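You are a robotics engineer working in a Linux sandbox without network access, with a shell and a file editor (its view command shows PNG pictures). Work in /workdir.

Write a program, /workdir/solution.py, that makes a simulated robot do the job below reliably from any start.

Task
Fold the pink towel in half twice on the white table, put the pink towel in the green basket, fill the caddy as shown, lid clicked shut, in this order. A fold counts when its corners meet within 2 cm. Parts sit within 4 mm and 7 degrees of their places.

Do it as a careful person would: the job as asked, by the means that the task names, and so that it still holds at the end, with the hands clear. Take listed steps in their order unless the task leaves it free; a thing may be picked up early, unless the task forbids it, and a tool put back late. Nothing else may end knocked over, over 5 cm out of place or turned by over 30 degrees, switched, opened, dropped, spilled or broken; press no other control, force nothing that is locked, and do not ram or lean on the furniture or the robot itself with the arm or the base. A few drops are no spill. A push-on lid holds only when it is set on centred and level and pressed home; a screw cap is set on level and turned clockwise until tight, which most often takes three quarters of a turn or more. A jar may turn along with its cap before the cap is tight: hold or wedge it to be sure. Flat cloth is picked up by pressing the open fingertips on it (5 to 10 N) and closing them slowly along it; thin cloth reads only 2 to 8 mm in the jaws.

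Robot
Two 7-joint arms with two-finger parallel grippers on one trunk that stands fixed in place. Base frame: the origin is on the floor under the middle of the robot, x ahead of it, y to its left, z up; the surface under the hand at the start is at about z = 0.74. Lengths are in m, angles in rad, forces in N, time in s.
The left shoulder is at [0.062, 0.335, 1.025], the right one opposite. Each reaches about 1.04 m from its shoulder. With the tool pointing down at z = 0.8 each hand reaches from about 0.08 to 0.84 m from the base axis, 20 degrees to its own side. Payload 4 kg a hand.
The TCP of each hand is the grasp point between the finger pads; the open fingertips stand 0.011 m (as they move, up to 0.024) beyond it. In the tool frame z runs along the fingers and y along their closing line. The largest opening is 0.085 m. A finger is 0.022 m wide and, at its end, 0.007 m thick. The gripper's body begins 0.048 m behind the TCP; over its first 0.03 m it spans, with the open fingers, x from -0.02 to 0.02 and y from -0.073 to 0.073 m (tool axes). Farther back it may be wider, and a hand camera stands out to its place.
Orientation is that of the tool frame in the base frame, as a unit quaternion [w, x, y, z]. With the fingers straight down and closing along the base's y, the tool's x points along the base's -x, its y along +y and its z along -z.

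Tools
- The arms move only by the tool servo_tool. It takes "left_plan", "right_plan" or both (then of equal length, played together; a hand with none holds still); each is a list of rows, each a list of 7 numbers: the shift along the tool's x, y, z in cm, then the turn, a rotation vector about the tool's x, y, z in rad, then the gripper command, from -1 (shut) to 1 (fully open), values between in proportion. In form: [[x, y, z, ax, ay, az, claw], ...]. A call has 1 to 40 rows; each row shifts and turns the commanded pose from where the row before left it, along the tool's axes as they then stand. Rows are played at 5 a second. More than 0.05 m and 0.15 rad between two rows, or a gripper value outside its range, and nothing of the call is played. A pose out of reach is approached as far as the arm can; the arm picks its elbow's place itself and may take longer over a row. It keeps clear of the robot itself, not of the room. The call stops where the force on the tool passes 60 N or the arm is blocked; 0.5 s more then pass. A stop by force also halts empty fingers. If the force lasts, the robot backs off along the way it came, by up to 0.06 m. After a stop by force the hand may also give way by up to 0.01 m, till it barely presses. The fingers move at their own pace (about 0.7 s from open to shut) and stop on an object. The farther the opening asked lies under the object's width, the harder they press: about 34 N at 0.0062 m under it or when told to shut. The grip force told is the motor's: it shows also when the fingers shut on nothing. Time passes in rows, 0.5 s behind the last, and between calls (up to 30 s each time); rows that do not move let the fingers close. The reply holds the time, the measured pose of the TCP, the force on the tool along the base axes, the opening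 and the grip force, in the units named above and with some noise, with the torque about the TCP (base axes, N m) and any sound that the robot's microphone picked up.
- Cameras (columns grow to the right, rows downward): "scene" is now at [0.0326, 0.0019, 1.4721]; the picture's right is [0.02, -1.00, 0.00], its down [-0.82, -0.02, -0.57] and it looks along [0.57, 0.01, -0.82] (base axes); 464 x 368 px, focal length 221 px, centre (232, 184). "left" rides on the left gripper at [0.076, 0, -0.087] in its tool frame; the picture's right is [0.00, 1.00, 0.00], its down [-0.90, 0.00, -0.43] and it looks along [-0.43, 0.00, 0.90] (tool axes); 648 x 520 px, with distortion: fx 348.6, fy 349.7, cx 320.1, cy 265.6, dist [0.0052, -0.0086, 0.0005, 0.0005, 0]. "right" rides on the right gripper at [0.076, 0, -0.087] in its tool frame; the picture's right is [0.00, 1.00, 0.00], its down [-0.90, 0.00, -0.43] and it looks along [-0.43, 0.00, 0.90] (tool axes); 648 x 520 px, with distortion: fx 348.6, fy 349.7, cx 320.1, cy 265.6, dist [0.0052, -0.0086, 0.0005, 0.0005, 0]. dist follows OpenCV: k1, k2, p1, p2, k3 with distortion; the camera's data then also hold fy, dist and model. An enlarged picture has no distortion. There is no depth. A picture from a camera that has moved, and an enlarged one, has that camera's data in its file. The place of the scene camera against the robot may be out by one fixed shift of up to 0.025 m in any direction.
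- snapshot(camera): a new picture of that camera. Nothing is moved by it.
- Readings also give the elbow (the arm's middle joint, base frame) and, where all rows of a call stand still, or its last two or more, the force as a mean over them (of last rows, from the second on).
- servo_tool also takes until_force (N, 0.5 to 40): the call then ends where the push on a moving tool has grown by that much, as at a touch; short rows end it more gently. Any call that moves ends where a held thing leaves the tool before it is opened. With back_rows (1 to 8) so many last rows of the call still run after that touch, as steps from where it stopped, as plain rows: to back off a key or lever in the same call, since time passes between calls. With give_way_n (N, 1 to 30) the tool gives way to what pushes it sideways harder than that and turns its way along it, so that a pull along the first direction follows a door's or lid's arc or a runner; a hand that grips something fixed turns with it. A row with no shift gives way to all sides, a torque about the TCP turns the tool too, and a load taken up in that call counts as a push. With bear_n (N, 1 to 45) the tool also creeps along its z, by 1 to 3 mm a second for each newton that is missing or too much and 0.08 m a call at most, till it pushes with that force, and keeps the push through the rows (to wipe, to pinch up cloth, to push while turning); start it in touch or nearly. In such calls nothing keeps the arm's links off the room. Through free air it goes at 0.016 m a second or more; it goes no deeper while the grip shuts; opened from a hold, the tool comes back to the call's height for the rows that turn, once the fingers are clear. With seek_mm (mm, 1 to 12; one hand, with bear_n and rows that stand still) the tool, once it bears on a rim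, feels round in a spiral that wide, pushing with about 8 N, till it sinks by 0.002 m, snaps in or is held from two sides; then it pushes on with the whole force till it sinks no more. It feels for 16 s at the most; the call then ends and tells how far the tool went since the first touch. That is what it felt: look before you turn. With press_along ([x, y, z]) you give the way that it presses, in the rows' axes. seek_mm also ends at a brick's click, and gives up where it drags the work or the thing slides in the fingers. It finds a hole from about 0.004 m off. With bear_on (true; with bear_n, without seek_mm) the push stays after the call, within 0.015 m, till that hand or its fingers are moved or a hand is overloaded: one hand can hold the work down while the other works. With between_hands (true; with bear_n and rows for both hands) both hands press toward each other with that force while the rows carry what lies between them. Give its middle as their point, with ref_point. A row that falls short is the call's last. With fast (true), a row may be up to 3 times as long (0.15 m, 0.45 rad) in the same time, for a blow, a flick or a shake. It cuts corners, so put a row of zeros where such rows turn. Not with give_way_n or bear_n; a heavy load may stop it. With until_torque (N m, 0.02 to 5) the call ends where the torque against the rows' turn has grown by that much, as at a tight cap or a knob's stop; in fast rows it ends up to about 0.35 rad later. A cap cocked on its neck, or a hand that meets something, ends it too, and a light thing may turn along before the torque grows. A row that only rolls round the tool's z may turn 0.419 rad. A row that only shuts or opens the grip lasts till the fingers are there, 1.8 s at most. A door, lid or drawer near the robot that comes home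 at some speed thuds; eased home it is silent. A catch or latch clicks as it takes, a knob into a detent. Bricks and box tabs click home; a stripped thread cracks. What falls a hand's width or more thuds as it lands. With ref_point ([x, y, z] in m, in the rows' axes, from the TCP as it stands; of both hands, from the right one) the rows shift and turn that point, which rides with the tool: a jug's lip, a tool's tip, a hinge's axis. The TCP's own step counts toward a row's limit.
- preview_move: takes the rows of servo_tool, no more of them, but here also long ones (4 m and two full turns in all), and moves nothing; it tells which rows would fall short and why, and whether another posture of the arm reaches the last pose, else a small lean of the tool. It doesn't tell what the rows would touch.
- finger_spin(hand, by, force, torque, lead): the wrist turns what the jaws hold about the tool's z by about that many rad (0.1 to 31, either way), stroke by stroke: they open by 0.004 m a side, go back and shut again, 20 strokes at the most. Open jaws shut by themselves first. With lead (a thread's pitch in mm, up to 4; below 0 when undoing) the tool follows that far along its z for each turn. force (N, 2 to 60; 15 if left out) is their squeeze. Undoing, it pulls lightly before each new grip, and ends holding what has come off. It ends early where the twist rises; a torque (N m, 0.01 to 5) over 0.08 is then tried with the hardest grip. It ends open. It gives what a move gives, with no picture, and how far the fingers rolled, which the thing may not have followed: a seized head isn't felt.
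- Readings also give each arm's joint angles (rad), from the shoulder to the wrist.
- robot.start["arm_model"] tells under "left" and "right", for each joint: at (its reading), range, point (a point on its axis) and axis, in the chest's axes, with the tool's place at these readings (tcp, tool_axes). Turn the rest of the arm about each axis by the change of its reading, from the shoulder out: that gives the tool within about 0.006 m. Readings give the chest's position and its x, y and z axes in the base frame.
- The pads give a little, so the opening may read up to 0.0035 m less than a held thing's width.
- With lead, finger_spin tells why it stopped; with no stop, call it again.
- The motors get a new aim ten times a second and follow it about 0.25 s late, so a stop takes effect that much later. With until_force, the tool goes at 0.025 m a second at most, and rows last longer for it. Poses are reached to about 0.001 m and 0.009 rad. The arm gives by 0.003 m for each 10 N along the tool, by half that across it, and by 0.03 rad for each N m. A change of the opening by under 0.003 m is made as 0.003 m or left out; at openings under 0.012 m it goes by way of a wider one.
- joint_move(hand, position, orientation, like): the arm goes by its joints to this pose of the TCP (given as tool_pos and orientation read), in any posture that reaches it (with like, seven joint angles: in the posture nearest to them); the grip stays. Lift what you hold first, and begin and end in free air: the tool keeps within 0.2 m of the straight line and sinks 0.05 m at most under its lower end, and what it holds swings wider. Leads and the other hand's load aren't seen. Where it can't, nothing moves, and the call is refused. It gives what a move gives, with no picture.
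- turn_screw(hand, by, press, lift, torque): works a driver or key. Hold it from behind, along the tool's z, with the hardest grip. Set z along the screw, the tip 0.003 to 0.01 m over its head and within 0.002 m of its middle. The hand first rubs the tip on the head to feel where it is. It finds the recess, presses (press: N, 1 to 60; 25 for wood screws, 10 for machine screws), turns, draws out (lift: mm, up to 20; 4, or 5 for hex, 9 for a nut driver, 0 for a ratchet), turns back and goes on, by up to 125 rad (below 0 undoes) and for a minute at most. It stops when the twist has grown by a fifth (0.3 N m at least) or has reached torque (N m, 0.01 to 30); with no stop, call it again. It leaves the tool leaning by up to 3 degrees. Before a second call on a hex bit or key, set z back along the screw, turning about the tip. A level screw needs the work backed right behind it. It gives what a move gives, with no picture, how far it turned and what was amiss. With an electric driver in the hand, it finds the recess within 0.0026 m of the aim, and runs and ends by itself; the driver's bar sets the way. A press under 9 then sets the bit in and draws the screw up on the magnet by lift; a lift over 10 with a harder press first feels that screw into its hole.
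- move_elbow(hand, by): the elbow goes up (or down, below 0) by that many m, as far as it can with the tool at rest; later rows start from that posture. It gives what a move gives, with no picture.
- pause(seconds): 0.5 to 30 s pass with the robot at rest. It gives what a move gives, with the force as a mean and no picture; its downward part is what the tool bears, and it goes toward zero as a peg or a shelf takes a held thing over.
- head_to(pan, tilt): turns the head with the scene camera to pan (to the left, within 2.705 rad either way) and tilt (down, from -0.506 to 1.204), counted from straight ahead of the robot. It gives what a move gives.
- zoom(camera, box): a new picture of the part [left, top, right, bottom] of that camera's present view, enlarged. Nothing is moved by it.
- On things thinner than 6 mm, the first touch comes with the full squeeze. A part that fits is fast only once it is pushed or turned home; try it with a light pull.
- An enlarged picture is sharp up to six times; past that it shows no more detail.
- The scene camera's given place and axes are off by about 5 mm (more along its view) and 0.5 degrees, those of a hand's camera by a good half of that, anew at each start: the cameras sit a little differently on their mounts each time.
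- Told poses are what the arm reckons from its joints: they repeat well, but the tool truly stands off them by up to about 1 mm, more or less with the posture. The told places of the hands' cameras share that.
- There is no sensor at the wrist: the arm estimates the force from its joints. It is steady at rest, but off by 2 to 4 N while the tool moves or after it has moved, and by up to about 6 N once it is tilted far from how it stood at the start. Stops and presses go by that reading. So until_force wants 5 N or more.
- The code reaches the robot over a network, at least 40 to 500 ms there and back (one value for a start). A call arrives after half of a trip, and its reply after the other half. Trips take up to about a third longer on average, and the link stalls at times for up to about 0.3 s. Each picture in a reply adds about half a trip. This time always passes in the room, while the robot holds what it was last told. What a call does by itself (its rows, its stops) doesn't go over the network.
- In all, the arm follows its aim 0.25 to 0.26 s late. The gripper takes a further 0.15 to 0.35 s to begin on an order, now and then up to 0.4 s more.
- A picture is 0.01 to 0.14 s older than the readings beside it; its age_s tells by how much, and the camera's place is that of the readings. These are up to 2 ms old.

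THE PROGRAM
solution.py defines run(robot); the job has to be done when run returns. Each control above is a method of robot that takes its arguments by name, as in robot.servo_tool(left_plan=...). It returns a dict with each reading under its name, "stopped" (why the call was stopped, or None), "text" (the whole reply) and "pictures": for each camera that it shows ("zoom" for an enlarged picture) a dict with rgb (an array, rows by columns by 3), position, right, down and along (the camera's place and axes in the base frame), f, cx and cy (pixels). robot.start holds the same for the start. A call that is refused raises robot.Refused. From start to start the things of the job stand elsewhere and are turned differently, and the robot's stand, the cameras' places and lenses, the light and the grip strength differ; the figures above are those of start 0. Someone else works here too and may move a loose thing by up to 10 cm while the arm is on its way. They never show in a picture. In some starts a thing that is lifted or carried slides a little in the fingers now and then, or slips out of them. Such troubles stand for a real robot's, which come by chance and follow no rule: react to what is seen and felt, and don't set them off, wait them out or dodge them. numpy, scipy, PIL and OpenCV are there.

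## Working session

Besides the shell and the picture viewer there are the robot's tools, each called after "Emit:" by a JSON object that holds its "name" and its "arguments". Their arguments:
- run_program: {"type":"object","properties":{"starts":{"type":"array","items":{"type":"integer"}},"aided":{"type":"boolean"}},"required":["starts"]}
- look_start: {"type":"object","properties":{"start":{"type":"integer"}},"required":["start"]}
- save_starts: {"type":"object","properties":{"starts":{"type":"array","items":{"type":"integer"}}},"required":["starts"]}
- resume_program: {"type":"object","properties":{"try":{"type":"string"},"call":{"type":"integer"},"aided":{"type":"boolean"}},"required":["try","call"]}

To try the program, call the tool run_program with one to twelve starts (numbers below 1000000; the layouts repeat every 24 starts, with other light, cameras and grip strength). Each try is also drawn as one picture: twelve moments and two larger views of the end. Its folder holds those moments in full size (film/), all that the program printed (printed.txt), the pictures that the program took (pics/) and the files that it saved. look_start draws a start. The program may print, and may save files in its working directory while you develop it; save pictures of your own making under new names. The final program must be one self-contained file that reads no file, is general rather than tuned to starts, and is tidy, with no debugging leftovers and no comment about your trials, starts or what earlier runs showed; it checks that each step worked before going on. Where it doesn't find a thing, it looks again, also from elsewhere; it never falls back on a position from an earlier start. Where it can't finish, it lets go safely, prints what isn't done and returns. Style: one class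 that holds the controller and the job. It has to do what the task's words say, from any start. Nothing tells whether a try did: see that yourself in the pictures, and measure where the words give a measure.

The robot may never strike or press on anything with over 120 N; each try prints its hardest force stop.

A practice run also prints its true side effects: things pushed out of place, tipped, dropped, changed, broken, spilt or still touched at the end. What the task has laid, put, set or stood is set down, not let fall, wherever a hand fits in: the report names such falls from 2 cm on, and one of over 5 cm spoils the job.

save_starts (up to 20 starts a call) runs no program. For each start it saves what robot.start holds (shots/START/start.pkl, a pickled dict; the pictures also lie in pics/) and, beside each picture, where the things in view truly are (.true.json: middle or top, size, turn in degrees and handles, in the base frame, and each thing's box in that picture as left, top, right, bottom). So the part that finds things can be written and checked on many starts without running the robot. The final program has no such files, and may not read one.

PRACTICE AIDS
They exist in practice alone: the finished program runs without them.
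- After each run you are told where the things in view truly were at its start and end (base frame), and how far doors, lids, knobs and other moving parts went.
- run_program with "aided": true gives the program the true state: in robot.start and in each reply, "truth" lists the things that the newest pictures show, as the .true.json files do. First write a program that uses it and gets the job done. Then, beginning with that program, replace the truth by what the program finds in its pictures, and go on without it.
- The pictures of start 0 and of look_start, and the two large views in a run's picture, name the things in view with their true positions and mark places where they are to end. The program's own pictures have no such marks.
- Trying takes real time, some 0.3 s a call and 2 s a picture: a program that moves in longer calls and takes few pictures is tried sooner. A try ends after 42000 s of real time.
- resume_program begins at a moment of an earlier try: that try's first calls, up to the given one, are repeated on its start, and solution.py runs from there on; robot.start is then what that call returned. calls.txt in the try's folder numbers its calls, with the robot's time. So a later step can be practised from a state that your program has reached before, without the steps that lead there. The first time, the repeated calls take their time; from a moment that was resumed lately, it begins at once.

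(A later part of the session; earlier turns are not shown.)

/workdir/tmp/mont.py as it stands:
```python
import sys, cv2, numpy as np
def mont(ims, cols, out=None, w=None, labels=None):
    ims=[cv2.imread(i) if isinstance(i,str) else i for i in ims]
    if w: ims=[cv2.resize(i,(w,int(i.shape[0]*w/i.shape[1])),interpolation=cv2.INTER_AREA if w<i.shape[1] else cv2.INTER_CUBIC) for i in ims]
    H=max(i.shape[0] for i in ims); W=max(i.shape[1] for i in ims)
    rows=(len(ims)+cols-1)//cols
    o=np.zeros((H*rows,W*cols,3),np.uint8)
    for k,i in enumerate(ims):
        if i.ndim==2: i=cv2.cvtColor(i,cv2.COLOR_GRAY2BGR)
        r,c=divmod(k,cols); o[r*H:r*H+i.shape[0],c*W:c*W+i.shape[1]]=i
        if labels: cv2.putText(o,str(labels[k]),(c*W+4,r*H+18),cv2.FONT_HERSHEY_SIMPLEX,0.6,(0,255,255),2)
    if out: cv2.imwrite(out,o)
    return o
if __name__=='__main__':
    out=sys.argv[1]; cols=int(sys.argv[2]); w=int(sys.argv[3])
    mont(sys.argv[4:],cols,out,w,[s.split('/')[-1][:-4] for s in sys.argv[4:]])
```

```bash
cd /workdir && cat src/e_towel.py
```

```text
    # ------------------------------------------------------------------ the towel

    def in_lane(self, ahead, aside=0.0):
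        return np.array([self.lane.front + ahead, self.lane.middle[1] + aside])

    def see_towel(self, z=CLOTH_Z):
        """The towel's outline and corners in a new picture of the scene camera; it looks further afield if need be."""
        for half in (0.26, 0.5):
            self.view = self.overview(self.lane.middle, half)
            outline, corners = towel_in(self.view, self.lane.middle, half + 0.06, z)
            if outline is not None and area(outline) > 0.008 and np.abs(outline.mean(0) - self.lane.middle).max() < half:
                return outline, corners
        raise RuntimeError("the towel is not to be seen")

    def cloth_pose(self, hand, tips, inward, lean=0.15):
        """A waypoint of a hand that holds a corner, from which the cloth runs towards the heading inward."""
        return self.reaching(hand, tips, inward + self.facing[hand], lean * way(inward))

    def edge_poses(self, middle, z, span, inward=0.0, splay=math.pi / 4):
        """Waypoints of both hands with an edge between them, from which the cloth runs towards the heading inward."""
        return {hand: self.cloth_pose(hand, at(middle + SIDE[hand] * span / 2 * across(way(inward)), z),
                                      inward - SIDE[hand] * max(splay, 0.4 * self.facing[hand])) for hand in HANDS}

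    def holds(self, hand):
        return self.opening[hand] == 0 and self.gap(hand) > HELD_GAP

    def carry(self, waypoints, step=0.035):
        """Leads the hands that hold the towel through waypoints, each given by hand, and checks their hold."""
        stop = self.follow({hand: [waypoint[hand] for waypoint in waypoints] for hand in waypoints[0]}, step)
        if not all(self.holds(hand) for hand in waypoints[0]):
            raise RuntimeError("the towel slipped")
        if stop:
            raise RuntimeError(f"the towel could not be carried: {stop}")

    def let_go(self, *hands, width=0.05):
        """Opens the hands slowly, one after the other, and lifts them off the cloth."""
        for hand in hands:
            place = self.pose(hand)[0]
            self.follow({hand: [(place + 2e-4 * (1 + row) * UP, None, max(opening, self.gap(hand)))
                                for row, opening in enumerate(np.arange(0.012, width + 0.001, 0.005))]}, rest=1)
        self.follow({hand: [(self.pose(hand)[0] + 0.06 * UP, None, None)] for hand in hands}, step=0.025)

    def astride(self, hand, corner, grab, height):
        """A waypoint with the open fingers on both sides of a corner, and where their tips are to meet the table."""
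        lean = grab.leans[hand] * corner.inward
        yaw = heading(corner.inward) + self.facing[hand]
        axes = self.reaching(hand, at(corner.tip + grab.bite * corner.inward, TABLE_Z), yaw, lean, grab.width,
                             corner.inward)[1]
        tilt = axes[:2, 2] @ corner.inward
        tips = at(corner.tip + (grab.bite + 0.03 * max(tilt, 0)) * corner.inward, grab.depth + 0.011 * abs(tilt))
        if height:
            return self.reaching(hand, tips + height * UP, *yaw_and_lean(axes), grab.width)
        return tips - fingertip(grab.width) * axes[:, 2], axes, grab.width

    def seen_anew(self, hand, corner, z):
        """The corner as the hand's own camera shows it."""
        def unlike(other):
            return np.linalg.norm(other.tip - corner.tip) + 0.05 * np.linalg.norm(other.inward - corner.inward)

        found = towel_in(self.picture(hand), corner.tip, 0.17, z)[1]
        if not found or min(map(unlike, found)) > 0.13:
            raise RuntimeError("the towel's corner is gone")
        return min(found, key=unlike)

    def gather(self, hands, grab):
        """Shuts the fingers slowly along the table; two hands draw together by what they gather of their edge."""
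        starts, width = {hand: self.pose(hand) for hand in hands}, grab.width
        openings = [*np.arange(width - 0.005, 0.011, -0.005), 0.0, 0.0, 0.0]
        paths = {hand: [] for hand in hands}
        for hand, (place, axes) in starts.items():
            closer = 0.008 * unit((starts[OTHER[hand]][0] - place) * [1, 1, 0]) if len(hands) == 2 else np.zeros(3)
            for lagging, opening in zip([width, width] + openings, openings):
                back = (fingertip(lagging) - fingertip(width)) * axes[:, 2] + 1e-4 * len(paths[hand]) * axes[:, 0]
                paths[hand].append((place - back + grab.ease * UP + closer * (1 - opening / width), None, opening))
        self.follow(paths, rest=2)

    def come_over(self, corners, grab):
        """Brings the hands over their corners from their own sides, so that the arms keep clear of each other."""
        for hand, corner in corners.items():
            place, axes, _ = self.astride(hand, corner, grab, 0.09)
            apart = 0.06 * unit(corner.tip - corners[OTHER[hand]].tip) if len(corners) == 2 else np.zeros(2)
            if hand == "right" and self.holds("left"):
                apart[1] -= np.clip(corner.tip[1] - self.lane.right - 0.1, 0, 0.15)
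            self.swing(hand, place + at(apart, 0), axes)
            if apart[1] < -0.07:
                self.move(hand, place + at(apart, 0.03), axes)

    def take_corners(self, corners, grab, look=True):
        """Takes a corner of the towel in each of the given hands, with as many layers as the grab is meant for."""
        self.come_over(corners, grab)
        grab = SimpleNamespace(**vars(grab))
        for attempt in range(3):
            for glance in range(3):
                self.follow({hand: [self.astride(hand, corner, grab, 0.09)] for hand, corner in corners.items()})
                before = corners
                corners = {hand: self.seen_anew(hand, corner, grab.level) if look else corner
                           for hand, corner in before.items()}
                errors = [corners[hand].tip - before[hand].tip for hand in corners]
                if look and attempt == glance == 0:
                    self.scene_errors += [self.scene_shift + error for error in errors if np.linalg.norm(error) < 0.04]
                    self.scene_shift = np.median(self.scene_errors or [self.scene_shift], axis=0)
                if np.linalg.norm(errors, axis=1).max() < 0.03:
                    break
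            self.follow({hand: [self.astride(hand, corner, grab, 0.035)] for hand, corner in corners.items()})
            self.follow({hand: [self.astride(hand, corner, grab, 0)] for hand, corner in corners.items()},
                        step=0.005, until_force=grab.force)
            if all(self.tips(hand)[2] < grab.ceiling for hand in corners):
                self.gather(list(corners), grab)
            gaps = [self.gap(hand) for hand in corners]
            least, most = grab.gaps if attempt < 2 else (HELD_GAP, 0.03)
            if least < min(gaps) and max(gaps) < most:
                self.bite.update({hand: grab.bite for hand in corners})
                return
            self.let_go(*corners, width=grab.width)
            if most < max(gaps) < 0.03:
                grab.ease += 0.003
            else:
                grab.ease, grab.bite, grab.width = grab.ease / 3, grab.bite + 0.004, min(grab.width + 0.008, 0.084)
        raise RuntimeError("the towel's corner could not be gripped")

    def lift_towel(self, hint=None):
        """Hangs the towel from the left hand, by its flattest corner at the front right or near a hinted place."""
        def doubt(corner):
            distance = corner.tip.sum() if hint is None else np.linalg.norm(corner.tip - hint)
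            return corner.flaw / 0.0007 + abs(corner.angle - 1.54) / 0.2 + distance / 0.06

        tried = []
        for attempt in range(5):
            self.park(*HANDS)
            outline, corners = self.see_towel()
            corners = [corner for corner in corners if all(math.dist(corner.tip, tip) > 0.03 for tip in tried)]
            try:
                if attempt >= 2 or not corners:
                    corner = SimpleNamespace(tip=outline.mean(0) + [0, GRABS["top"].bite], inward=way(-math.pi / 2))
                    return self.lift_by(corner, GRABS["top"], outline.mean(0), look=False)
                corner = min(corners, key=doubt)
                tried.append(corner.tip)
                return self.lift_by(corner, GRABS["first"], outline.mean(0))
            except RuntimeError as setback:
                print("Trying again:", setback)
                self.hands_free()
        raise RuntimeError("the towel could not be lifted")

    def lift_by(self, corner, grab, middle, look=True):
        grab = SimpleNamespace(**vars(grab))
        self.facing["left"] = math.pi * (abs(self.roll("left", at(corner.tip, 0.8), tool_axes(heading(corner.inward)))) > 2.55)
        while grab.bite < 0.05 and (corner.tip + grab.bite * corner.inward)[1] < self.lane.right + 0.02:
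            grab.bite += 0.005
        self.take_corners({"left": corner}, grab, look)
        self.hang_aside(middle)

    def hang_aside(self, middle):
        """Lifts the towel over its middle, and then out of the right hand's way."""
        tips, inward = self.tips("left"), yaw_and_lean(self.pose("left")[1])[0] - self.facing["left"]
        self.carry([{"left": self.cloth_pose("left", place, angle, 0.0)} for place, angle in (
            (at(tips[:2] + 0.3 * (middle - tips[:2]), max(tips[2], 0.87)), inward), (at(middle, 1.08), inward),
            (at(self.in_lane(0.08, 0.05), 1.19), -math.pi / 2), (at(self.in_lane(0.08, 0.22), 1.19), -math.pi / 2))],
            0.045)

    def trail(self, length):
        """Drags the towel, which hangs down that far, to the left over the table; gives its outline and its corners."""
        self.park("right")
        self.carry([{"left": self.cloth_pose("left", at(self.in_lane(0.12, aside * length - 0.11), TABLE_Z + up * length),
                                             -math.pi / 2, 0.0)}
                    for aside, up in ((0, 1.09), (0, 1), (0.27, 0.89), (0.89, 0.47))], 0.04)
        return self.see_towel()

    def opposite_corner(self, other_end):
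        """Lays out the corner opposite the one by which the towel hangs; while it hangs by none, takes its other end."""
        for _ in range(5):
            outline, corners = self.trail(HANGING_LENGTH)
            corners = sorted((corner for corner in corners if corner.angle < 2.0 and corner.tip[1] < self.lane.middle[1] + 0.1),
                             key=lambda corner: corner.tip[1])
            lengths = [math.dist(at(corner.tip, CLOTH_Z), self.tips("left")) + self.bite["left"] for corner in corners]
            if lengths and lengths[0] > max([0.36] + [length + 0.03 for length in lengths[1:]]) and not other_end:
                return corners[0]
            end, other_end = outline[np.argmin(outline[:, 1])], False
            if end[1] > self.lane.middle[1] + 0.04:
                length = math.dist(at(end, CLOTH_Z), self.tips("left")) + 0.03
                self.hang_aside(self.in_lane(0.12, 0.1))
                outline = self.trail(length)[0]
                end = outline[np.argmin(outline[:, 1])]
            self.carry([{"left": self.cloth_pose("left", at(self.tips("left")[:2] + [0, 0.03], 0.795), -math.pi / 2, 0.0)}])
            self.let_go("left")
            self.lift_towel(end)
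        raise RuntimeError("the towel's opposite corner does not lie free")

    def hang_anew(self):
        """After a setback, hangs the towel from the left hand again; a folded one by its top layer's corner."""
        if self.holds("right") or self.tips("right")[2] < TRAVEL_Z:
            self.follow({"right": [(None, None, max(0.04, self.gap("right")))]}, rest=2)
            self.shift("right", [-0.01, -0.05, 0.06], step=0.025)
        self.park("right")
        corner, self.stack = self.stack, None
        if self.holds("left"):
            self.hang_aside(self.in_lane(0.12))
        elif corner is not None:
            self.lift_by(corner, GRABS["top"], corner.tip + 0.1 * corner.inward, look=False)
        else:
            self.lift_towel()

    def spread_out(self, opposite):
        """From the towel hanging by one corner, by way of a triangle, to the towel lying open."""
        self.facing["right"] = 0.0
        self.take_corners({"right": opposite}, GRABS["single"])
        span = np.linalg.norm(TOWEL) - sum(self.bite.values()) - 0.004
        self.carry([self.edge_poses(self.in_lane(ahead, span / 2 - 0.15), z, share * span, splay=math.pi / 2)
                    for ahead, z, share in ((0.11, 0.88, 0.82), (0.08, 0.99, 0.9), (-0.01, 0.975, 1), (0.01, 0.94, 1),
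                                            (0.24, 0.8, 1), (0.26, 0.79, 1))])
        hand, corner = self.upper_corner()
        self.let_go(hand)
        self.facing[hand] = 0.0
        self.take_corners({hand: corner}, GRABS["single"])
        self.hang_and_lay()
        self.carry([self.edge_poses((self.tips("left") + self.tips("right"))[:2] / 2 + [0.015, 0], 0.79, self.span())])
        self.let_go(*HANDS)

    def upper_corner(self):
        """The free corner of the triangle's upper flap, and the hand at the end of its long edge."""
        found = []
        for corner, hand in itertools.product(self.see_towel()[1], HANDS):
            edge = self.tips(hand)[:2] - corner.tip
            lengths = [np.linalg.norm(self.tips(end)[:2] - corner.tip) + self.bite[end] for end in (hand, OTHER[hand])]
            if np.abs(lengths - TOWEL + 0.015).sum() < 0.07:
                found.append((crease(self.view, corner.tip + 0.35 * edge, corner.tip + 0.65 * edge), hand, corner))
        if not found:
            raise RuntimeError("the towel did not open into a triangle")
        return max(found, key=lambda candidate: candidate[0])[1:]

    def span(self):
        """How far apart the hands are when a short edge is straight between them."""
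        return TOWEL[1] - 0.72 * sum(self.bite.values()) - 0.008

    def hang_and_lay(self):
        """Lifts the towel by the short edge between the hands and lays it down till it lies flat and free."""
        aside = 0.0
        for _ in range(3):
            left, right = (self.tips(hand)[:2] for hand in HANDS)
            middle, inward = (left + right) / 2, heading(left - right) - math.pi / 2
            start = min(np.linalg.norm(left - right), self.span())
            self.carry([self.edge_poses(middle + 0.02 * way(inward), 0.83, start, inward),
                        self.edge_poses((middle + self.in_lane(0.15)) / 2, 0.96, start, inward / 2)]
                       + [self.edge_poses(self.in_lane(ahead, aside), z, self.span())
                          for ahead, z in ((0.12, 1.11), (-0.03, 1.11), (-0.02, 1.07), (0.285, 0.835))])
            left, right = self.near_corners()
            if left is not None and (left.tip[0] + right.tip[0]) / 2 < self.in_lane(0.085)[0]:
                spare = self.lane.left - LANE_MARGINS[0] - left.tip[1], right.tip[1] - self.lane.right - LANE_MARGINS[1]
                if min(spare) > 0:
                    return
                aside += np.clip((spare[0] - spare[1]) / 2, min(spare) - 0.015, 0.015 - min(spare))
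        raise RuntimeError("the towel does not come to lie flat and free")

    def near_corners(self, inward=0.0, length=TOWEL[1], z=CLOTH_Z):
        """The left and the right corner of an edge from which the cloth runs towards the heading inward, if it lies flat."""
        corners = self.see_towel(z)[1]
        left, right = (min((corner for corner in corners if abs(corner.angle - math.pi / 2) < 0.35
                            and corner.inward @ way(inward - SIDE[hand] * math.pi / 4) > 0.8),
                           key=lambda corner: corner.tip @ way(inward), default=None) for hand in HANDS)
        if left is None or right is None or abs(math.dist(left.tip, right.tip) - length) > 0.02:
            return None, None
        return left, right

    def first_fold(self):
        """Lifts the open towel by its near corners, lays it down again and folds these onto the other two.

        The upper layer goes a little to the left, since it will be the inner one of the second fold and stick out.
        """
        def near_edge():
            corners = self.near_corners()
            if corners[0] is None:
                raise RuntimeError("the towel's near edge does not lie flat")
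            return dict(zip(HANDS, corners))

        self.rise(*HANDS)
        corners = near_edge()
        self.facing = {hand: 0.0 for hand in HANDS}
        self.take_corners(corners, GRABS["single"])
        self.hang_and_lay()
        for path in (((0.16, 0.85, 0.3), (0.08, 0.816, 0.6)), ((FOLD_INSET + 0.02, 0.785, 0.9), (FOLD_INSET, 0.768, 1))):
            left, right = (corner.tip for corner in near_edge().values())
            inward, middle = heading(left - right) - math.pi / 2, (left + right) / 2 + FOLD_SKEW * unit(left - right)
            self.carry([self.edge_poses(middle + ahead * way(inward), z, self.span() - slack * FOLD_SLACK, inward)
                        for ahead, z, slack in path], 0.025)
        self.let_go("right", "left")

    def folded_shape(self, size, z):
        """The corners of the folded towel, which must be a rectangle of about that size, by side: (ahead, left)."""
        self.park(*HANDS)
        outline, corners = self.see_towel(z)
        middle, found, yaw = bounding_box(outline)
        swing = turn([0, 0, yaw])[:2, :2]
        shape = {side: SimpleNamespace(tip=middle + swing @ (found / 2 * side), inward=-swing @ unit(side))
                 for side in itertools.product((1, -1), repeat=2)}
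        for corner in shape.values():
            corner.tip = corner.tip + strayed(corner, corners, 0.025, np.zeros(2))
        self.stack = shape[-1, 1]
        if np.abs(found - size).max() > 0.03 or area(outline) < 0.83 * found.prod():
            raise RuntimeError("the fold is not even")
        return shape

    def throw_over(self):
        """Lifts the right half, swings the towel round and throws that half over, so far that its edge lies on the table.

        On the way the hands turn their jaws across the bend; at the end the opening fingers stroke the edge out.
        """
        def waypoints(round_, along, z, share=1.0, opening=0.0, apart=0.0):
            yaw = first_yaw + round_ * (THROW_YAW - first_yaw)
            middle = (left + right) / 2 + round_ * (self.in_lane(0.27, -0.06) - (left + right) / 2)
            middle = middle + along * across(way(yaw)) - 0.015 * share * way(yaw)
            half = (math.dist(left, right) + 0.012 * round_ + apart) / 2 * way(yaw)
            return {hand: self.reaching(hand, at(middle + SIDE[hand] * half, z),
                                        facing + yaw - first_yaw + SIDE[hand] * share * math.pi / 4,
                                        lean + round_ * ((0.1 - 0.2 * SIDE[hand]) * way(yaw) - lean), opening)
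                    for hand, (facing, lean) in starts.items()}

        shape = self.folded_shape(TOWEL * [0.5, 1], CLOTH_Z + 0.004)
        self.facing = {"left": math.pi, "right": 0.0}
        self.stack = None
        self.take_corners({hand: shape[SIDE[hand], -1] for hand in HANDS}, GRABS["double"])
        left, right = (self.tips(hand)[:2] for hand in HANDS)
        first_yaw, starts = heading(left - right), {hand: yaw_and_lean(self.pose(hand)[1]) for hand in HANDS}
        self.carry([waypoints(0, 0, 0.77, 0), waypoints(0.35, 0, 0.81, 0), waypoints(0.7, 0, 0.835, 0),
                    waypoints(1, -0.01, 0.85, 0.2), waypoints(1, 0.05, 0.85, 0.6), waypoints(1, 0.1, 0.82),
                    waypoints(1, 0.145, 0.79), waypoints(1, 0.165, 0.764)], 0.025)
        self.follow({hand: [waypoint] for hand, waypoint in waypoints(1, 0.166, 0.764, 1, 0.016).items()}, rest=2)
        path = [waypoints(1, 0.21, 0.76, 1, 0.025, 0.01), waypoints(1, 0.255, 0.763, 1, 0.03, 0.03),
                waypoints(1, 0.255, 0.82, 1, 0.03, 0.06), waypoints(1, 0.215, 0.9, 1, 0.03, 0.2)]
        self.follow({hand: [waypoint[hand] for waypoint in path] for hand in HANDS}, step=0.015)

    def thrown_corners(self):
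        """The corners of the half that was thrown over, by hand."""
        self.park(*HANDS)
        outline, inward = self.see_towel(CLOTH_Z + 0.003)[0], THROW_YAW - math.pi / 2
        for _ in range(2):
            corners = {hand: outermost(outline, way(inward - SIDE[hand] * math.pi / 4)) for hand in HANDS}
            edge = corners["left"].tip - corners["right"].tip
            inward += np.clip(wrap(heading(edge) - math.pi / 2 - inward), -0.3, 0.3)
        self.stack = corners["right"]
        if abs(np.linalg.norm(edge) - FOLDED_LENGTH + 0.008) > 0.025 or np.ptp(outline @ way(inward)) < 0.15:
            raise RuntimeError("the half that was thrown over does not lie flat")
        return corners

    def second_fold(self):
        """Throws the right half over, takes its corners anew the right way up, and lays them onto the other two.

        Gives the corner in which the towel's four corners lie.
        """
        def waypoints(places, z, opening=0.0):
            swing = wrap(heading(places["left"] - places["right"]) - heading(starts["left"][0] - starts["right"][0]))
            return {hand: self.reaching(hand, at(places[hand], z), yaw + swing, lean, opening)
                    for hand, (_, yaw, lean) in starts.items()}

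        def over_corner(back):
            place = corner.tip + self.bite["right"] * corner.inward + (FLAP_INSET[0] + back) * way(inward)
            place = place + FLAP_INSET[1] * across(way(inward))
            return {"right": place, "left": place + span * across(way(inward)) - FLAP_LEAD * way(inward)}

        self.throw_over()
        corners = self.thrown_corners()
        corners["left"].tip, self.stack = corners["left"].tip - 0.007 * corners["left"].inward, None
        self.take_corners(corners, GRABS["flap"], look=False)
        starts = {hand: (self.tips(hand)[:2], *yaw_and_lean(self.pose(hand)[1])) for hand in HANDS}
        span = math.dist(starts["left"][0], starts["right"][0]) + 0.008
        inward = heading(corners["left"].tip - corners["right"].tip) - math.pi / 2
        self.carry([waypoints({hand: starts[hand][0] + back * way(inward) for hand in HANDS}, z)
                    for back, z in ((0.0, 0.775), (0.04, 0.815), (0.115, 0.825))], 0.02)
        for path in (((0.035, 0.805),), ((0.012, 0.788), (0.0, 0.774))):
            left, corner = self.near_corners(inward, FOLDED_LENGTH, CLOTH_Z + 0.003)
            if corner is None:
                raise RuntimeError("the lower half does not lie flat")
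            inward = heading(left.tip - corner.tip) - math.pi / 2
            self.carry([waypoints(over_corner(back), z) for back, z in path], 0.012)
        place, axes = self.pose("left")
        outward = at(way(inward + 0.6 * math.pi), 0)
        self.follow({"left": [(place, axes, 0.013), (place + 0.025 * outward, axes, 0.018),
                              (place + 0.04 * outward, axes, 0.03), (place + 0.06 * (outward + UP), axes, 0.03)]}, step=0.006)
        self.let_go("right", width=0.067)
        self.shift("right", at(-0.07 * across(way(inward)), 0.06))
        return corner

    def corner_view(self, corner):
        """A picture from straight above a corner of the folded towel."""
        place, axes, _ = self.reaching("left", at(corner.tip + [0.015, 0.075], 0.86), -math.pi / 2, opening=FULL_OPENING)
        self.swing("left", place, axes, FULL_OPENING)
        self.move("left", place, axes)
        return self.picture("left")

    def check_corners(self, corner, limit):
        """Finds the folded towel's open corner near a place, and checks that its layers meet there."""
        for _ in range(2):
            picture, before = self.corner_view(corner), corner.tip
            for reach in (0.045, 0.015):
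                ahead, over = way(heading(corner.inward) + math.pi / 4), way(heading(corner.inward) + 3 * math.pi / 4)
                left = border(picture, corner.tip + 0.01 * ahead, corner.tip + 0.13 * ahead, reach, 0.753)
                near = border(picture, corner.tip - 0.1 * over, corner.tip - 0.01 * over, reach, 0.753)
                if left is None or near is None:
                    raise RuntimeError("the folded towel's edges are not to be seen")
                ways = unit(left[1] - left[0]), unit(near[0] - near[1])
                along = np.linalg.solve(np.column_stack([ways[0], -ways[1]]), near[0] - left[0])[0]
                corner = SimpleNamespace(tip=left[0] + along * ways[0], inward=unit(ways[0] + ways[1]))
            if math.dist(corner.tip, before) < 0.02:
                break
        self.stack = corner
        return corner

    def fold_and_stow(self):
        """Folds the towel twice and lays it into the basket; after any setback it is hung up and spread out again."""
        self.lift_towel()
        self.move_caddy()
        unopened = 0
        for attempt in range(10):
            try:
                if attempt:
                    self.hang_anew()
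                unopened += 1
                self.spread_out(self.opposite_corner(other_end=unopened % 3 == 0))
                unopened = 0
                self.first_fold()
                corner = self.second_fold()
                self.park("right")
                self.find_basket(self.basket[0])
                corner = self.check_corners(corner, 0.02)
                return self.check_corners(self.put_in_basket(corner), 0.02)
            except RuntimeError as setback:
                print("Starting again with the towel:", setback)
        raise RuntimeError("the towel is not folded")

    def put_in_basket(self, corner):
        """Carries the folded towel by its four corners and lays it into the basket; gives where these then lie."""
        middle, _, yaw = self.basket
        self.facing["left"], self.stack = 0.0, None
        self.take_corners({"left": corner}, GRABS["stack"], look=False)
        tips, inward = self.tips("left")[:2], yaw + math.pi / 4
        end = placed(standing(middle, 0, yaw), [-0.045, -0.06, 0])[:2]
        self.carry([{"left": self.reaching("left", at(place, z), angle, (0.1, 0.0))} for place, z, angle in (
            (tips + 0.02 * corner.inward, 0.8, heading(corner.inward)), (tips + 0.07 * corner.inward, 0.98, inward),
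            (end + 0.17 * way(inward), 0.98, inward), (end + 0.16 * way(inward), 0.93, inward),
            (end + 0.03 * way(inward), 0.8, inward), (end, 0.757, inward))], 0.028)
        self.let_go("left", width=0.062)
        return SimpleNamespace(tip=end - self.bite["left"] * way(inward), inward=way(inward))
```

```bash
cd /workdir && for s in 17 18 21; do echo == $s; grep -E '##|!!|lift_by' runs/054_start$s/log.txt | cut -c1-200; done; cat src/a_head.py
```

```text
== 17
[38 76s r243]   lift_by <tip=[0.3403 0.1679] inward=[0.5402 0.8415] angle=1.469 flaw=0.0002955> <> [0.4476 0.2827]
[102 243s r2109]   !! take_corners RuntimeError("the towel's corner could not be gripped")
[102 243s r2109]  !! spread_out RuntimeError("the towel's corner could not be gripped")
[131 329s r2978]    !! carry RuntimeError('the towel slipped')
[131 329s r2978]   !! hang_and_lay RuntimeError('the towel slipped')
[131 329s r2978]  !! spread_out RuntimeError('the towel slipped')
[136 338s r3012]    lift_by <tip=[0.235 0.1674] inward=[0.9962 -0.0871] angle=1.345 flaw=0.0002523> <> [0.3464 0.1397]
[151 378s r3237]    lift_by <tip=[0.4848 0.3228] inward=[-0.9174 0.398] angle=1.651 flaw=0.0001935> <> [0.4312 0.4424]
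[192 498s r4186]  ## skew 0.01 slack 0.022
[217 551s r4702]  ## fold1 D-A [3 1 6] C-B [-5 19 19] AB 259
[233 588s r4949]   ## thrown A [0.384 0.218 0.743] (in,left) D C B [-2 1 6] [-90 -1 6] [-65 -27 4] spread 90
[263 672s r5471]  ## fold2 A [0.38 0.218 0.743] (in,left) D C B [-2 2 5] [14 -11 17] [36 -27 2] spread 48
== 18
[47 101s r311]   lift_by <tip=[0.5086 0.1601] inward=[-0.1183 0.993] angle=1.321 flaw=0.000817> <> [0.5658 0.2816]
[66 136s r557]    !! take_corners RuntimeError("the towel's corner could not be gripped")
[66 136s r557]   !! lift_by RuntimeError("the towel's corner could not be gripped")
[69 145s r584]   lift_by <tip=[0.4395 0.2327] inward=[0.9697 0.2444] angle=2.309 flaw=0.0005382> <> [0.5571 0.291]
[105 235s r1664]    lift_by <tip=[0.4594 0.4787] inward=[0.976 -0.2179] angle=1.638 flaw=0.0008814> <> [0.5498 0.4822]
[108 240s r1678]      !! seen_anew RuntimeError("the towel's corner is gone")
[108 240s r1678]     !! take_corners RuntimeError("the towel's corner is gone")
[108 240s r1678]    !! lift_by RuntimeError("the towel's corner is gone")
[111 245s r1687]    lift_by <tip=[0.5929 0.3673] inward=[-0.844 0.5364] angle=2.278 flaw=0.0003606> <> [0.5496 0.4826]
[128 300s r1971]    lift_by <tip=[0.5542 0.3162] inward=[-0.5461 0.8377] angle=1.598 flaw=0.0003412> <> [0.5323 0.479]
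[164 427s r3108]  ## skew 0.01 slack 0.014
[180 487s r3551]   !! hang_and_lay RuntimeError('the towel does not come to lie flat and free')
[180 487s r3551]  !! first_fold RuntimeError('the towel does not come to lie flat and free')
[210 589s r4390]   !! hang_and_lay RuntimeError('the towel does not come to lie flat and free')
[210 589s r4390]  !! spread_out RuntimeError('the towel does not come to lie flat and free')
[231 637s r4846]    lift_by <tip=[0.4364 0.2743] inward=[0.9422 0.3351] angle=1.398 flaw=0.0005405> <> [0.5375 0.3186]
[247 680s r5164]  !! opposite_corner SystemError('enough')
== 21
[38 79s r247]   lift_by <tip=[0.5109 -0.1652] inward=[0.1944 0.9809] angle=1.52 flaw=0.0002145> <> [0.5827 -0.0546]
[94 233s r1841]  ## skew 0.01 slack 0.022
[117 290s r2190]  ## fold1 D-A [-2 -25 4] C-B [0 20 28] AB 259
[133 331s r2504]   !! thrown_corners RuntimeError('the half that was thrown over does not lie flat')
[133 331s r2504]  !! second_fold RuntimeError('the half that was thrown over does not lie flat')
[133 331s r2504]   lift_by <tip=[0.376 -0.0368] inward=[0.9826 0.1859]> <> [0.4743 -0.0183]
[162 421s r3208]    lift_by <tip=[0.4757 -0.045] inward=[0.7513 0.6599] angle=1.494 flaw=0.0002606> <> [0.5379 0.0526]
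[181 477s r3629]    lift_by <tip=[0.4359 0.0504] inward=[0.9788 0.2047] angle=1.354 flaw=0.001112> <> [0.5357 0.0527]
[215 578s r4445]  ## skew 0.01 slack 0.014
[238 633s r4865]  ## fold1 D-A [-8 -6 1] C-B [-4 14 13] AB 257
[263 698s r5271]   ## thrown A [0.467 -0.076 0.744] (in,left) D C B [-3 -4 6] [-100 -11 3] [-81 -19 7] spread 101
[293 778s r5718]  ## fold2 A [0.461 -0.071 0.746] (in,left) D C B [-2 -4 5] [30 -15 7] [22 -20 12] spread 34
[312 834s r6010]  ## basket A [0.476 0.255 0.748] (in,left) D C B [-7 -8 12] [13 -14 11] [-4 -20 11] spread 21
"""Folds the pink towel twice, puts it into the green basket and fills the wash caddy."""
import itertools
import math
import re
from types import SimpleNamespace

import cv2
import numpy as np
from scipy import ndimage, optimize
from scipy.spatial.transform import Rotation

HANDS = ("left", "right")
OTHER = {"left": "right", "right": "left"}
SIDE = {"left": 1.0, "right": -1.0}
UP = np.array([0.0, 0.0, 1.0])

# The robot.
FULL_OPENING = 0.085
WRIST_TO_TCP = 0.3095
UPPER_ARM = 0.4208
FOREARM = 0.3143
WRIST_SPAN = (0.25, 0.715)
WRIST_BEND = 1.98
WRIST_ROLL = 2.85
CAMERA_PLACE = np.array([0.076, 0.0, -0.087])
TRAVEL_Z = 0.99


def unit(v):
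    v = np.asarray(v, float)
    return v / max(np.linalg.norm(v), 1e-12)


def wrap(angle, period=2 * math.pi):
    return (angle + period / 2) % period - period / 2


def heading(v):
    return math.atan2(v[1], v[0])


def way(angle):
    return np.array([math.cos(angle), math.sin(angle)])


def across(v):
    return np.array([-v[1], v[0]])


def at(xy, z):
    return np.array([xy[0], xy[1], z], float)


def turn(vector):
    return Rotation.from_rotvec(vector).as_matrix()


def turn_vector(matrix):
    return Rotation.from_matrix(matrix).as_rotvec()


def tool_axes(yaw, lean=(0.0, 0.0)):
    """A downward tool whose camera stands out towards yaw; lean swings the fingers that way (rad)."""
    return turn([lean[1], -lean[0], 0]) @ turn([0, 0, yaw]) @ np.diag([1.0, -1.0, -1.0])


def yaw_and_lean(axes):
    lean = unit(axes[:2, 2]) * math.acos(np.clip(-axes[2, 2], -1, 1))
    return heading((turn([-lean[1], lean[0], 0]) @ axes)[:, 0]), lean


def claw(opening):
    return float(np.clip(2 * opening / FULL_OPENING - 1, -1, 1))
```

```bash
cd /workdir && cat src/b4_cloth.py src/c_motion.py src/g_whole.py; ls runs/054_start6/my | head -80
```

```text
def patches(picture, colour, middle, half, z, cell=0.001):
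    """The outlines of a colour's patches on a level, largest first, each with whether its points are true edges."""
    grid = lattice(middle, half, cell)
    mask = cv2.GaussianBlur(laid_out(picture, tint(picture, colour), grid, z), (0, 0), 0.001 / cell) > 0.5
    seen = cv2.erode(np.uint8(laid_out(picture, picture["open"], grid, z) > 0.99), np.ones((5, 5)), borderValue=0)
    disc = cv2.getStructuringElement(cv2.MORPH_ELLIPSE, (int(0.004 / cell) | 1,) * 2)
    mask = cv2.morphologyEx(cv2.morphologyEx(np.uint8(mask), cv2.MORPH_CLOSE, disc), cv2.MORPH_OPEN, disc)
    rings = sorted(cv2.findContours(mask, cv2.RETR_EXTERNAL, cv2.CHAIN_APPROX_NONE)[0], key=cv2.contourArea, reverse=True)
    return [(grid[ring[:, 0, 1], ring[:, 0, 0]], seen[ring[:, 0, 1], ring[:, 0, 0]] > 0)
            for ring in rings if cv2.contourArea(ring) * cell ** 2 > 0.001]


def area(outline):
    return cv2.contourArea(np.float32(outline))


def bounding_box(outline):
    """The middle of the smallest rectangle round an outline, its size along about x and about y, and its yaw."""
    corners = cv2.boxPoints(cv2.minAreaRect(np.float32(outline * 1000))) / 1000
    yaw = wrap(heading(corners[1] - corners[0]), math.pi / 2)
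    return corners.mean(0).astype(float), np.ptp(corners @ turn([0, 0, yaw])[:2, :2], axis=0), yaw


def corners_of(outline, seen, arm=0.036):
    """An outline's outer corners: the tip, the way inward, the angle, and how far its sides are from straight."""
    run = np.concatenate([[0], np.cumsum(np.linalg.norm(np.diff(outline[::3], axis=0), axis=1))])
    along = np.arange(0, run[-1], 0.002)
    points = np.column_stack([np.interp(along, run, values) for values in outline[::3].T])
    seen = np.interp(along, run, seen[::3]) > 0.99
    count = int(arm / 0.002)
    before, after = np.roll(points, count, 0) - points, np.roll(points, -count, 0) - points
    sense = np.sign(cv2.contourArea(np.float32(points), True))
    angles = np.arctan2(sense * (after[:, 0] * before[:, 1] - after[:, 1] * before[:, 0]),
                        np.sum(before * after, 1)) % (2 * math.pi)
    found = []
    for i in np.flatnonzero((angles <= ndimage.minimum_filter1d(angles, count | 1, mode="wrap")) & (angles < 2.4)):
        if not seen[(i + np.arange(-count * 2 // 3, count * 2 // 3)) % len(points)].all():
            continue
        sides = [points[(i + k * np.arange(3, count + 1)) % len(points)] for k in (-1, 1)]
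        middles = [side.mean(0) for side in sides]
        ways = [np.linalg.svd(side - middle)[2][0] for side, middle in zip(sides, middles)]
        ways = [line * np.sign(line @ (middle - points[i])) for line, middle in zip(ways, middles)]
        tip = middles[0] + ways[0] * np.linalg.lstsq(np.column_stack([ways[0], -ways[1]]), middles[1] - middles[0],
                                                     rcond=None)[0][0]
        blunt = np.linalg.norm(tip - points[i])
        found.append(SimpleNamespace(
            tip=points[i] + unit(tip - points[i]) * min(blunt, 0.004), inward=unit(ways[0] + ways[1]),
            angle=math.acos(np.clip(ways[0] @ ways[1], -1, 1)),
            flaw=max(np.std((side - middle) @ across(line)) for side, middle, line in zip(sides, middles, ways))
            + 0.2 * max(blunt - 0.004, 0)))
    return found


def outermost(outline, inward, depth=0.02):
    """The corner of an outline that points against the way inward, however blunt it is."""
    along, aside = outline @ inward, outline @ across(inward)
    near = (along < along.min() + depth) & (np.abs(aside - aside[along.argmin()]) < 0.05)
    return SimpleNamespace(tip=along.min() * inward + (aside[near].min() + aside[near].max()) / 2 * across(inward),
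                           inward=inward)


def towel_in(picture, middle, half, z=CLOTH_Z):
    """The towel's outline near a place and its corners."""
    found = patches(picture, "pink", middle, half, z)
    found = [patch for patch in found if area(patch[0]) > 0.2 * area(found[0][0])]
    return (found[0][0] if found else None), [corner for patch in found for corner in corners_of(*patch)]


def strayed(corner, corners, reach, otherwise):
    """How far from where it was expected a corner lies among those that were seen."""
    return min((other.tip - corner.tip for other in corners if other.inward @ corner.inward > 0.9
                and math.dist(other.tip, corner.tip) < reach), key=np.linalg.norm, default=otherwise)


def crease(picture, start, end):
    """How plainly a line shows on the cloth between two places, as the edge of an upper layer does."""
    side = across(unit(end - start))
    strip = np.linspace(start, end, 30)[:, None] + np.arange(-0.02, 0.02, 0.001)[:, None] * side
    light = laid_out(picture, np.log(picture["smooth"].mean(2) + 20), strip, CLOTH_Z + 0.005)
    cloth = ndimage.minimum_filter1d(laid_out(picture, tint(picture, "pink"), strip, CLOTH_Z + 0.005), 7) > 0.5
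    return np.median(np.max(cloth * ndimage.gaussian_filter(light, (1, 1.2), order=(0, 2)), 1))


def border(picture, start, end, reach, z):
    """The towel's straight edge near the line from start to end, with the cloth on its right: two points, or None."""
    along = unit(end - start)
    points = []
    for outline, seen in patches(picture, "pink", (start + end) / 2, math.dist(start, end) / 2 + reach + 0.02, z):
        tangents = (np.roll(outline, 4, 0) - np.roll(outline, -4, 0)) * np.sign(cv2.contourArea(np.float32(outline), True))
        share, aside = (outline - start) @ along / math.dist(start, end), (outline - start) @ across(along)
        keep = seen & (np.abs(share - 0.5) < 0.5) & (np.abs(aside) < reach)
        points += list(np.column_stack([share, aside])[keep & (tangents @ along > 0.85 * np.linalg.norm(tangents, axis=1))])
    if len(points) < 20:
        return None
    share, aside = np.transpose(points)
    fit = optimize.least_squares(lambda ends: np.append(np.interp(share, [0, 1], ends) - aside, 0.05 * np.diff(ends)),
                                 [np.median(aside)] * 2, loss="cauchy", f_scale=0.002)
    return np.array([start, end]) + np.outer(fit.x, across(along))
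def columns(points):
    """Points, thinned out, with those that lie under them."""
    points = np.unique(np.round(points / 0.002), axis=0) * 0.002
    points = points[np.append(np.diff(points[:, :2], axis=0).any(1), True)]
    return np.vstack([points - drop * UP for drop in np.arange(0, points[:, 2].max() - TABLE_Z, 0.015)])


def room(place, axes, opening, points):
    """How far the gripper in a pose, with its camera and wrist, is from points."""
    x, y, z = ((points - place) @ axes).T
    inner, tip = opening / 2, fingertip(opening)
    tiers = [(-0.0115, 0.0115, inner + 0.0145, tip), (-0.014, 0.014, inner + 0.03, tip - 0.04),
             (-0.02, 0.02, inner + 0.04, -0.048), (-0.04, 0.1, 0.04, -0.07), (-0.07, 0.09, 0.05, -0.12)]
    return min(np.maximum.reduce([back - x, x - front, np.abs(y) - side, z - end]).min()
               for back, front, side, end in tiers)


class Job:
    """The controller of both arms and the job that they do. A step that didn't work raises RuntimeError."""

    def __init__(self, robot):
        self.robot = robot
        self.state = dict(robot.start)
        self.opening = {hand: FULL_OPENING for hand in HANDS}
        self.shoulder = {hand: np.array([0.06, 0.33 * SIDE[hand], self.state["chest position"][2]]) for hand in HANDS}
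        self.mount = {hand: np.zeros(6) for hand in HANDS}
        self.scene = self.view = prepared(robot.start["pictures"]["scene"])
        self.scene_shift, self.scene_errors = np.zeros(2), []
        self.basket = self.tray = self.caddy = self.lane = self.caddy_spot = self.stack = None
        self.loose, self.filled, self.heard = {}, [], ""
        self.facing = {hand: 0.0 for hand in HANDS}
        self.bite = {hand: 0.0 for hand in HANDS}

    # ------------------------------------------------------------------ motion

    def call(self, name, **arguments):
        reply = getattr(self.robot, name)(**arguments)
        self.state.update(reply)
        self.heard += str(reply.get("heard", ""))
        return reply

    def pose(self, hand):
        w, x, y, z = self.state[hand + "_orientation"]
        return np.array(self.state[hand + "_tool_pos"]), Rotation.from_quat([x, y, z, w]).as_matrix()

    def gap(self, hand):
        return self.state[hand + "_opening"]

    def tips(self, hand):
        return placed(self.pose(hand), [0, 0, fingertip(self.gap(hand))])

    def posture(self, hand, place, axes):
        """The joint angles that come nearest to a pose with the elbow up, and how far it is out of reach."""
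        wrist = place - WRIST_TO_TCP * axes[:, 2] - self.shoulder[hand]
        span, outward = np.linalg.norm(wrist), unit(wrist[:2])
        bend = math.acos(np.clip((span ** 2 - UPPER_ARM ** 2 - FOREARM ** 2) / (2 * UPPER_ARM * FOREARM), -1, 1))
        lift = math.acos(wrist[2] / span) - math.atan2(FOREARM * math.sin(bend), UPPER_ARM + FOREARM * math.cos(bend))
        forearm = at(outward * math.sin(lift + bend), math.cos(lift + bend))
        yaw, lean = yaw_and_lean(axes)
        angles = [-SIDE[hand] * heading(wrist), lift, 0.0, bend, 0.0, math.pi - lift - bend - lean @ outward,
                  -SIDE[hand] * wrap(yaw - heading(wrist))]
        return angles, max(span - WRIST_SPAN[1], WRIST_SPAN[0] - span,
                           0.2 * (math.acos(forearm @ axes[:, 2]) - WRIST_BEND))

    def roll(self, hand, place, axes):
        """How far the last joint is from the middle of its range in a pose."""
        return -SIDE[hand] * self.posture(hand, place, axes)[0][6]

    def reaching(self, hand, tips, yaw, lean=(0.0, 0.0), opening=0.0, along=None):
        """A waypoint with the fingertips at a place, leant no more than the arm needs to get there."""
        along = unit((tips - self.shoulder[hand])[:2]) if along is None else along
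        options = []
        for extra in sorted(np.arange(-0.8, 0.81, 0.025), key=abs):
            axes = tool_axes(yaw, lean + extra * along)
            place = tips - fingertip(opening) * axes[:, 2]
            options.append((self.posture(hand, place, axes)[1], (place, axes, opening)))
            if options[-1][0] <= 0:
                break
        return min(options, key=lambda option: option[0])[1]

    def leg(self, hand, start, goal, roll):
        """Poses between two poses, as a function of 0..1, turning the way that the wrist allows."""
        (yaw0, lean0), (yaw1, lean1) = yaw_and_lean(start[1]), yaw_and_lean(goal[1])
        swing = wrap(yaw1 - yaw0)
        end_roll = roll + swing + wrap(self.roll(hand, *goal) - self.roll(hand, *start) - swing)
        if abs(end_roll) > math.pi and abs(swing) > 0.5:
            swing -= math.copysign(2 * math.pi, end_roll)
            end_roll = wrap(end_roll)

        def between(s):
            return (start[0] + s * (goal[0] - start[0]), tool_axes(yaw0 + s * swing, lean0 + s * (lean1 - lean0)))

        return between, math.hypot(swing, np.linalg.norm(lean1 - lean0)), end_roll

    def rows(self, paths, step):
        """Each hand's servo rows through its waypoints, the waypoint that each row is bound for, and the last places."""
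        plans, bound = {hand: [] for hand in paths}, []
        now = {hand: (*self.pose(hand), self.opening[hand]) for hand in paths}
        roll = {hand: -SIDE[hand] * self.state[hand + "_joint angles"][6] for hand in paths}
        for number, waypoints in enumerate(zip(*paths.values())):
            legs, count = {}, 1
            for hand, waypoint in zip(paths, waypoints):
                goal = [old if new is None else new for old, new in zip(now[hand], waypoint)]
                between, angle, roll[hand] = self.leg(hand, now[hand][:2], goal[:2], roll[hand])
                count = max(count, math.ceil(np.linalg.norm(goal[0] - now[hand][0]) / step), math.ceil(angle / 0.14))
                legs[hand] = between, now[hand][2], goal[2]
                now[hand] = goal
            bound += [number] * count
            for hand, (between, first, last) in legs.items():
                for i in range(count):
                    (place, axes), (next_place, next_axes) = between(i / count), between((i + 1) / count)
                    plans[hand].append([*(100 * axes.T @ (next_place - place)), *turn_vector(axes.T @ next_axes),
                                        claw(first + (last - first) * (i + 1) / count)])
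        return plans, bound, {hand: goal[0] for hand, goal in now.items()}

    def follow(self, paths, step=0.04, rest=0, resumes=6, **options):
        """Leads the hands through their waypoints (place, axes, opening; None keeps a value); tells of a stop.

        A stop for a thing that left the tool doesn't count while the fingers still have something between them.
        """
        plans, bound, ends = self.rows(paths, step)
        for plan in plans.values():
            plan += [[0.0] * 6 + plan[-1][6:]] * rest
        for first in range(0, len(bound) + rest, 40):
            part = {hand: np.array(plan[first:first + 40]).tolist() for hand, plan in plans.items()}
            reply = self.call("servo_tool", **{hand + "_plan": plan for hand, plan in part.items()}, **options)
            row = re.search(r"row (\d+)", reply["stopped"] or "")
            row = max(int(row[1]) - 1, 0) if row else -1
            for hand, plan in part.items():
                self.opening[hand] = (plan[min(row, len(plan) - 1)][6] + 1) / 2 * FULL_OPENING
            if reply["stopped"] or "out of reach" in reply["text"]:
                break
        if resumes and "left the tool" in (reply["stopped"] or "") and min(map(self.gap, paths)) > HELD_GAP:
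            number = bound[min(first + max(row, 0), len(bound) - 1)]
            return self.follow({hand: path[number:] for hand, path in paths.items()}, step, rest, resumes - 1, **options)
        short = any(np.linalg.norm(self.pose(hand)[0] - ends[hand]) > 0.025 for hand in paths)
        if "left" in paths:
            self.tuck_elbow("left")
        return reply["stopped"] or ("a hand fell short" if short else None)

    def tuck_elbow(self, hand):
        """Brings an elbow that has wandered outward back up."""
        wrist = placed(self.pose(hand), [0, 0, -WRIST_TO_TCP]) - self.shoulder[hand]
        elbow = np.array(self.state[hand + "_elbow"]) - self.shoulder[hand]
        if SIDE[hand] * elbow[:2] @ across(unit(wrist[:2])) > 0.04 and SIDE[hand] * elbow[1] > 0.01:
            self.call("move_elbow", hand=hand, by=0.05)

    def move(self, hand, place=None, axes=None, opening=None, **options):
        return self.follow({hand: [(place, axes, opening)]}, **options)

    def shift(self, hand, by, **options):
        return self.move(hand, self.pose(hand)[0] + by, **options)

    def rise(self, *hands):
        """Takes the hands straight up to the height at which they travel."""
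        if any(self.tips(hand)[2] < TRAVEL_Z - 0.02 for hand in hands):
            self.follow({hand: [self.reaching(hand, at(self.tips(hand), max(self.tips(hand)[2], TRAVEL_Z)),
                                              *yaw_and_lean(self.pose(hand)[1]), self.opening[hand])]
                         for hand in hands}, step=0.048)

    def swing(self, hand, place, axes, opening=None):
        """Takes an empty hand up and by its joints over a pose, which also puts its elbow up."""
        self.rise(hand)
        tips = place + fingertip(self.opening[hand]) * axes[:, 2]
        place, axes, _ = self.reaching(hand, at(tips, max(tips[2], TRAVEL_Z)), *yaw_and_lean(axes), self.opening[hand])
        x, y, z, w = Rotation.from_matrix(axes).as_quat()
        try:
            self.call("joint_move", hand=hand, position=place.tolist(), orientation=[float(v) for v in (w, x, y, z)],
                      like=[float(v) for v in self.posture(hand, place, axes)[0]])
        except self.robot.Refused:
            self.move(hand, place, axes)
        if opening is not None and abs(opening - self.opening[hand]) > 0.001:
            self.move(hand, opening=opening)

    def park(self, *hands):
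        """Takes empty hands out of the scene camera's view of the table's middle."""
        self.rise(*hands)
        for hand in hands:
            aside = -0.33 if hand == "right" else 0.3 if self.basket is None else np.clip(self.basket[0][1], 0.25, 0.5)
            if np.linalg.norm(self.pose(hand)[0] - [0.38, aside, 1.08]) > 0.02:
                self.swing(hand, np.array([0.38, aside, 1.08]), tool_axes(0))

    # ------------------------------------------------------------------ the whole job

    def hands_free(self):
        """Lowers whatever a hand still holds till it rests, lets go and takes the hands up."""
        for hand in HANDS:
            if self.holds(hand):
                self.shift(hand, (CLOTH_Z + 0.02 - self.tips(hand)[2]) * UP, step=0.005, until_force=8)
            if self.opening[hand] == 0:
                self.move(hand, opening=min(self.gap(hand) + 0.03, FULL_OPENING), rest=1)
        self.rise(*HANDS)

    def do_towel(self, todo):
        slid = self.clear_lane()
        try:
            self.fold_and_stow()
            del todo[:2]
        finally:
            self.hands_free()
            if slid > 0.03:
                self.slide_basket(-slid)

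    def work(self):
        todo = ["fold the towel", "put the towel in the basket"] + [f"set in the {part.name}" for part in PARTS.values()]
        try:
            self.survey()
            self.do_towel(todo)
            self.park("left")
            self.measure_caddy()
            self.find_parts(PARTS, self.tray[0][:2], (0.2, 0.26))
            for key in PARTS:
                self.fill(key)
                del todo[0]
        except (RuntimeError, self.robot.Refused) as failure:
            print(f"Stopped, because {failure}. Not done: {', '.join(todo)}.")
        self.hands_free()
004_turn_head.pkl
004_turn_head.png
005_sight.pkl
005_sight.png
007_turn_head.pkl
007_turn_head.png
008_sight.pkl
008_sight.png
010_find_basket.pkl
010_find_basket.png
012_find_parts.pkl
012_find_parts.png
014_find_parts.pkl
014_find_parts.png
016_turn_head.pkl
016_turn_head.png
019_lift_towel.pkl
019_lift_towel.png
022_seen_anew.pkl
022_seen_anew.png
030_locate.pkl
030_locate.png
034_close_in.pkl
034_close_in.png
037_still_there.pkl
037_still_there.png
050_trail.pkl
050_trail.png
053_seen_anew.pkl
053_seen_anew.png
059_upper_corner.pkl
059_upper_corner.png
066_seen_anew.pkl
066_seen_anew.png
071_near_corners.pkl
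071_near_corners.png
077_near_corners.pkl
077_near_corners.png
081_seen_anew.pkl
081_seen_anew.png
082_seen_anew.pkl
082_seen_anew.png
087_near_corners.pkl
087_near_corners.png
088_near_corners.pkl
088_near_corners.png
090_near_corners.pkl
090_near_corners.png
098_second2.pkl
098_second2.png
099_folded_shape.pkl
099_folded_shape.png
103_seen_anew.pkl
103_seen_anew.png
104_seen_anew.pkl
104_seen_anew.png
114_thrown_corners.pkl
114_thrown_corners.png
135_trail.pkl
135_trail.png
138_trail.pkl
138_trail.png
144_lift_towel.pkl
144_lift_towel.png
147_seen_anew.pkl
147_seen_anew.png
154_trail.pkl
154_trail.png
157_seen_anew.pkl
157_seen_anew.png
162_upper_corner.pkl
162_upper_corner.png
168_seen_anew.pkl
168_seen_anew.png
173_near_corners.pkl
173_near_corners.png
179_near_corners.pkl
179_near_corners.png
183_seen_anew.pkl
183_seen_anew.png
```

```bash
cd /workdir && ls runs/054_start*/my/*thrown_corners.png && python3 tmp/mont.py tmp/m.png 4 450 runs/054_start*/my/*thrown_corners.png
```

```text
runs/054_start0/my/147_thrown_corners.png
runs/054_start10/my/163_thrown_corners.png
runs/054_start10/my/235_thrown_corners.png
runs/054_start12/my/142_thrown_corners.png
runs/054_start12/my/295_thrown_corners.png
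runs/054_start17/my/233_thrown_corners.png
runs/054_start21/my/133_thrown_corners.png
runs/054_start21/my/263_thrown_corners.png
runs/054_start3/my/274_thrown_corners.png
runs/054_start6/my/114_thrown_corners.png
runs/054_start6/my/225_thrown_corners.png
```

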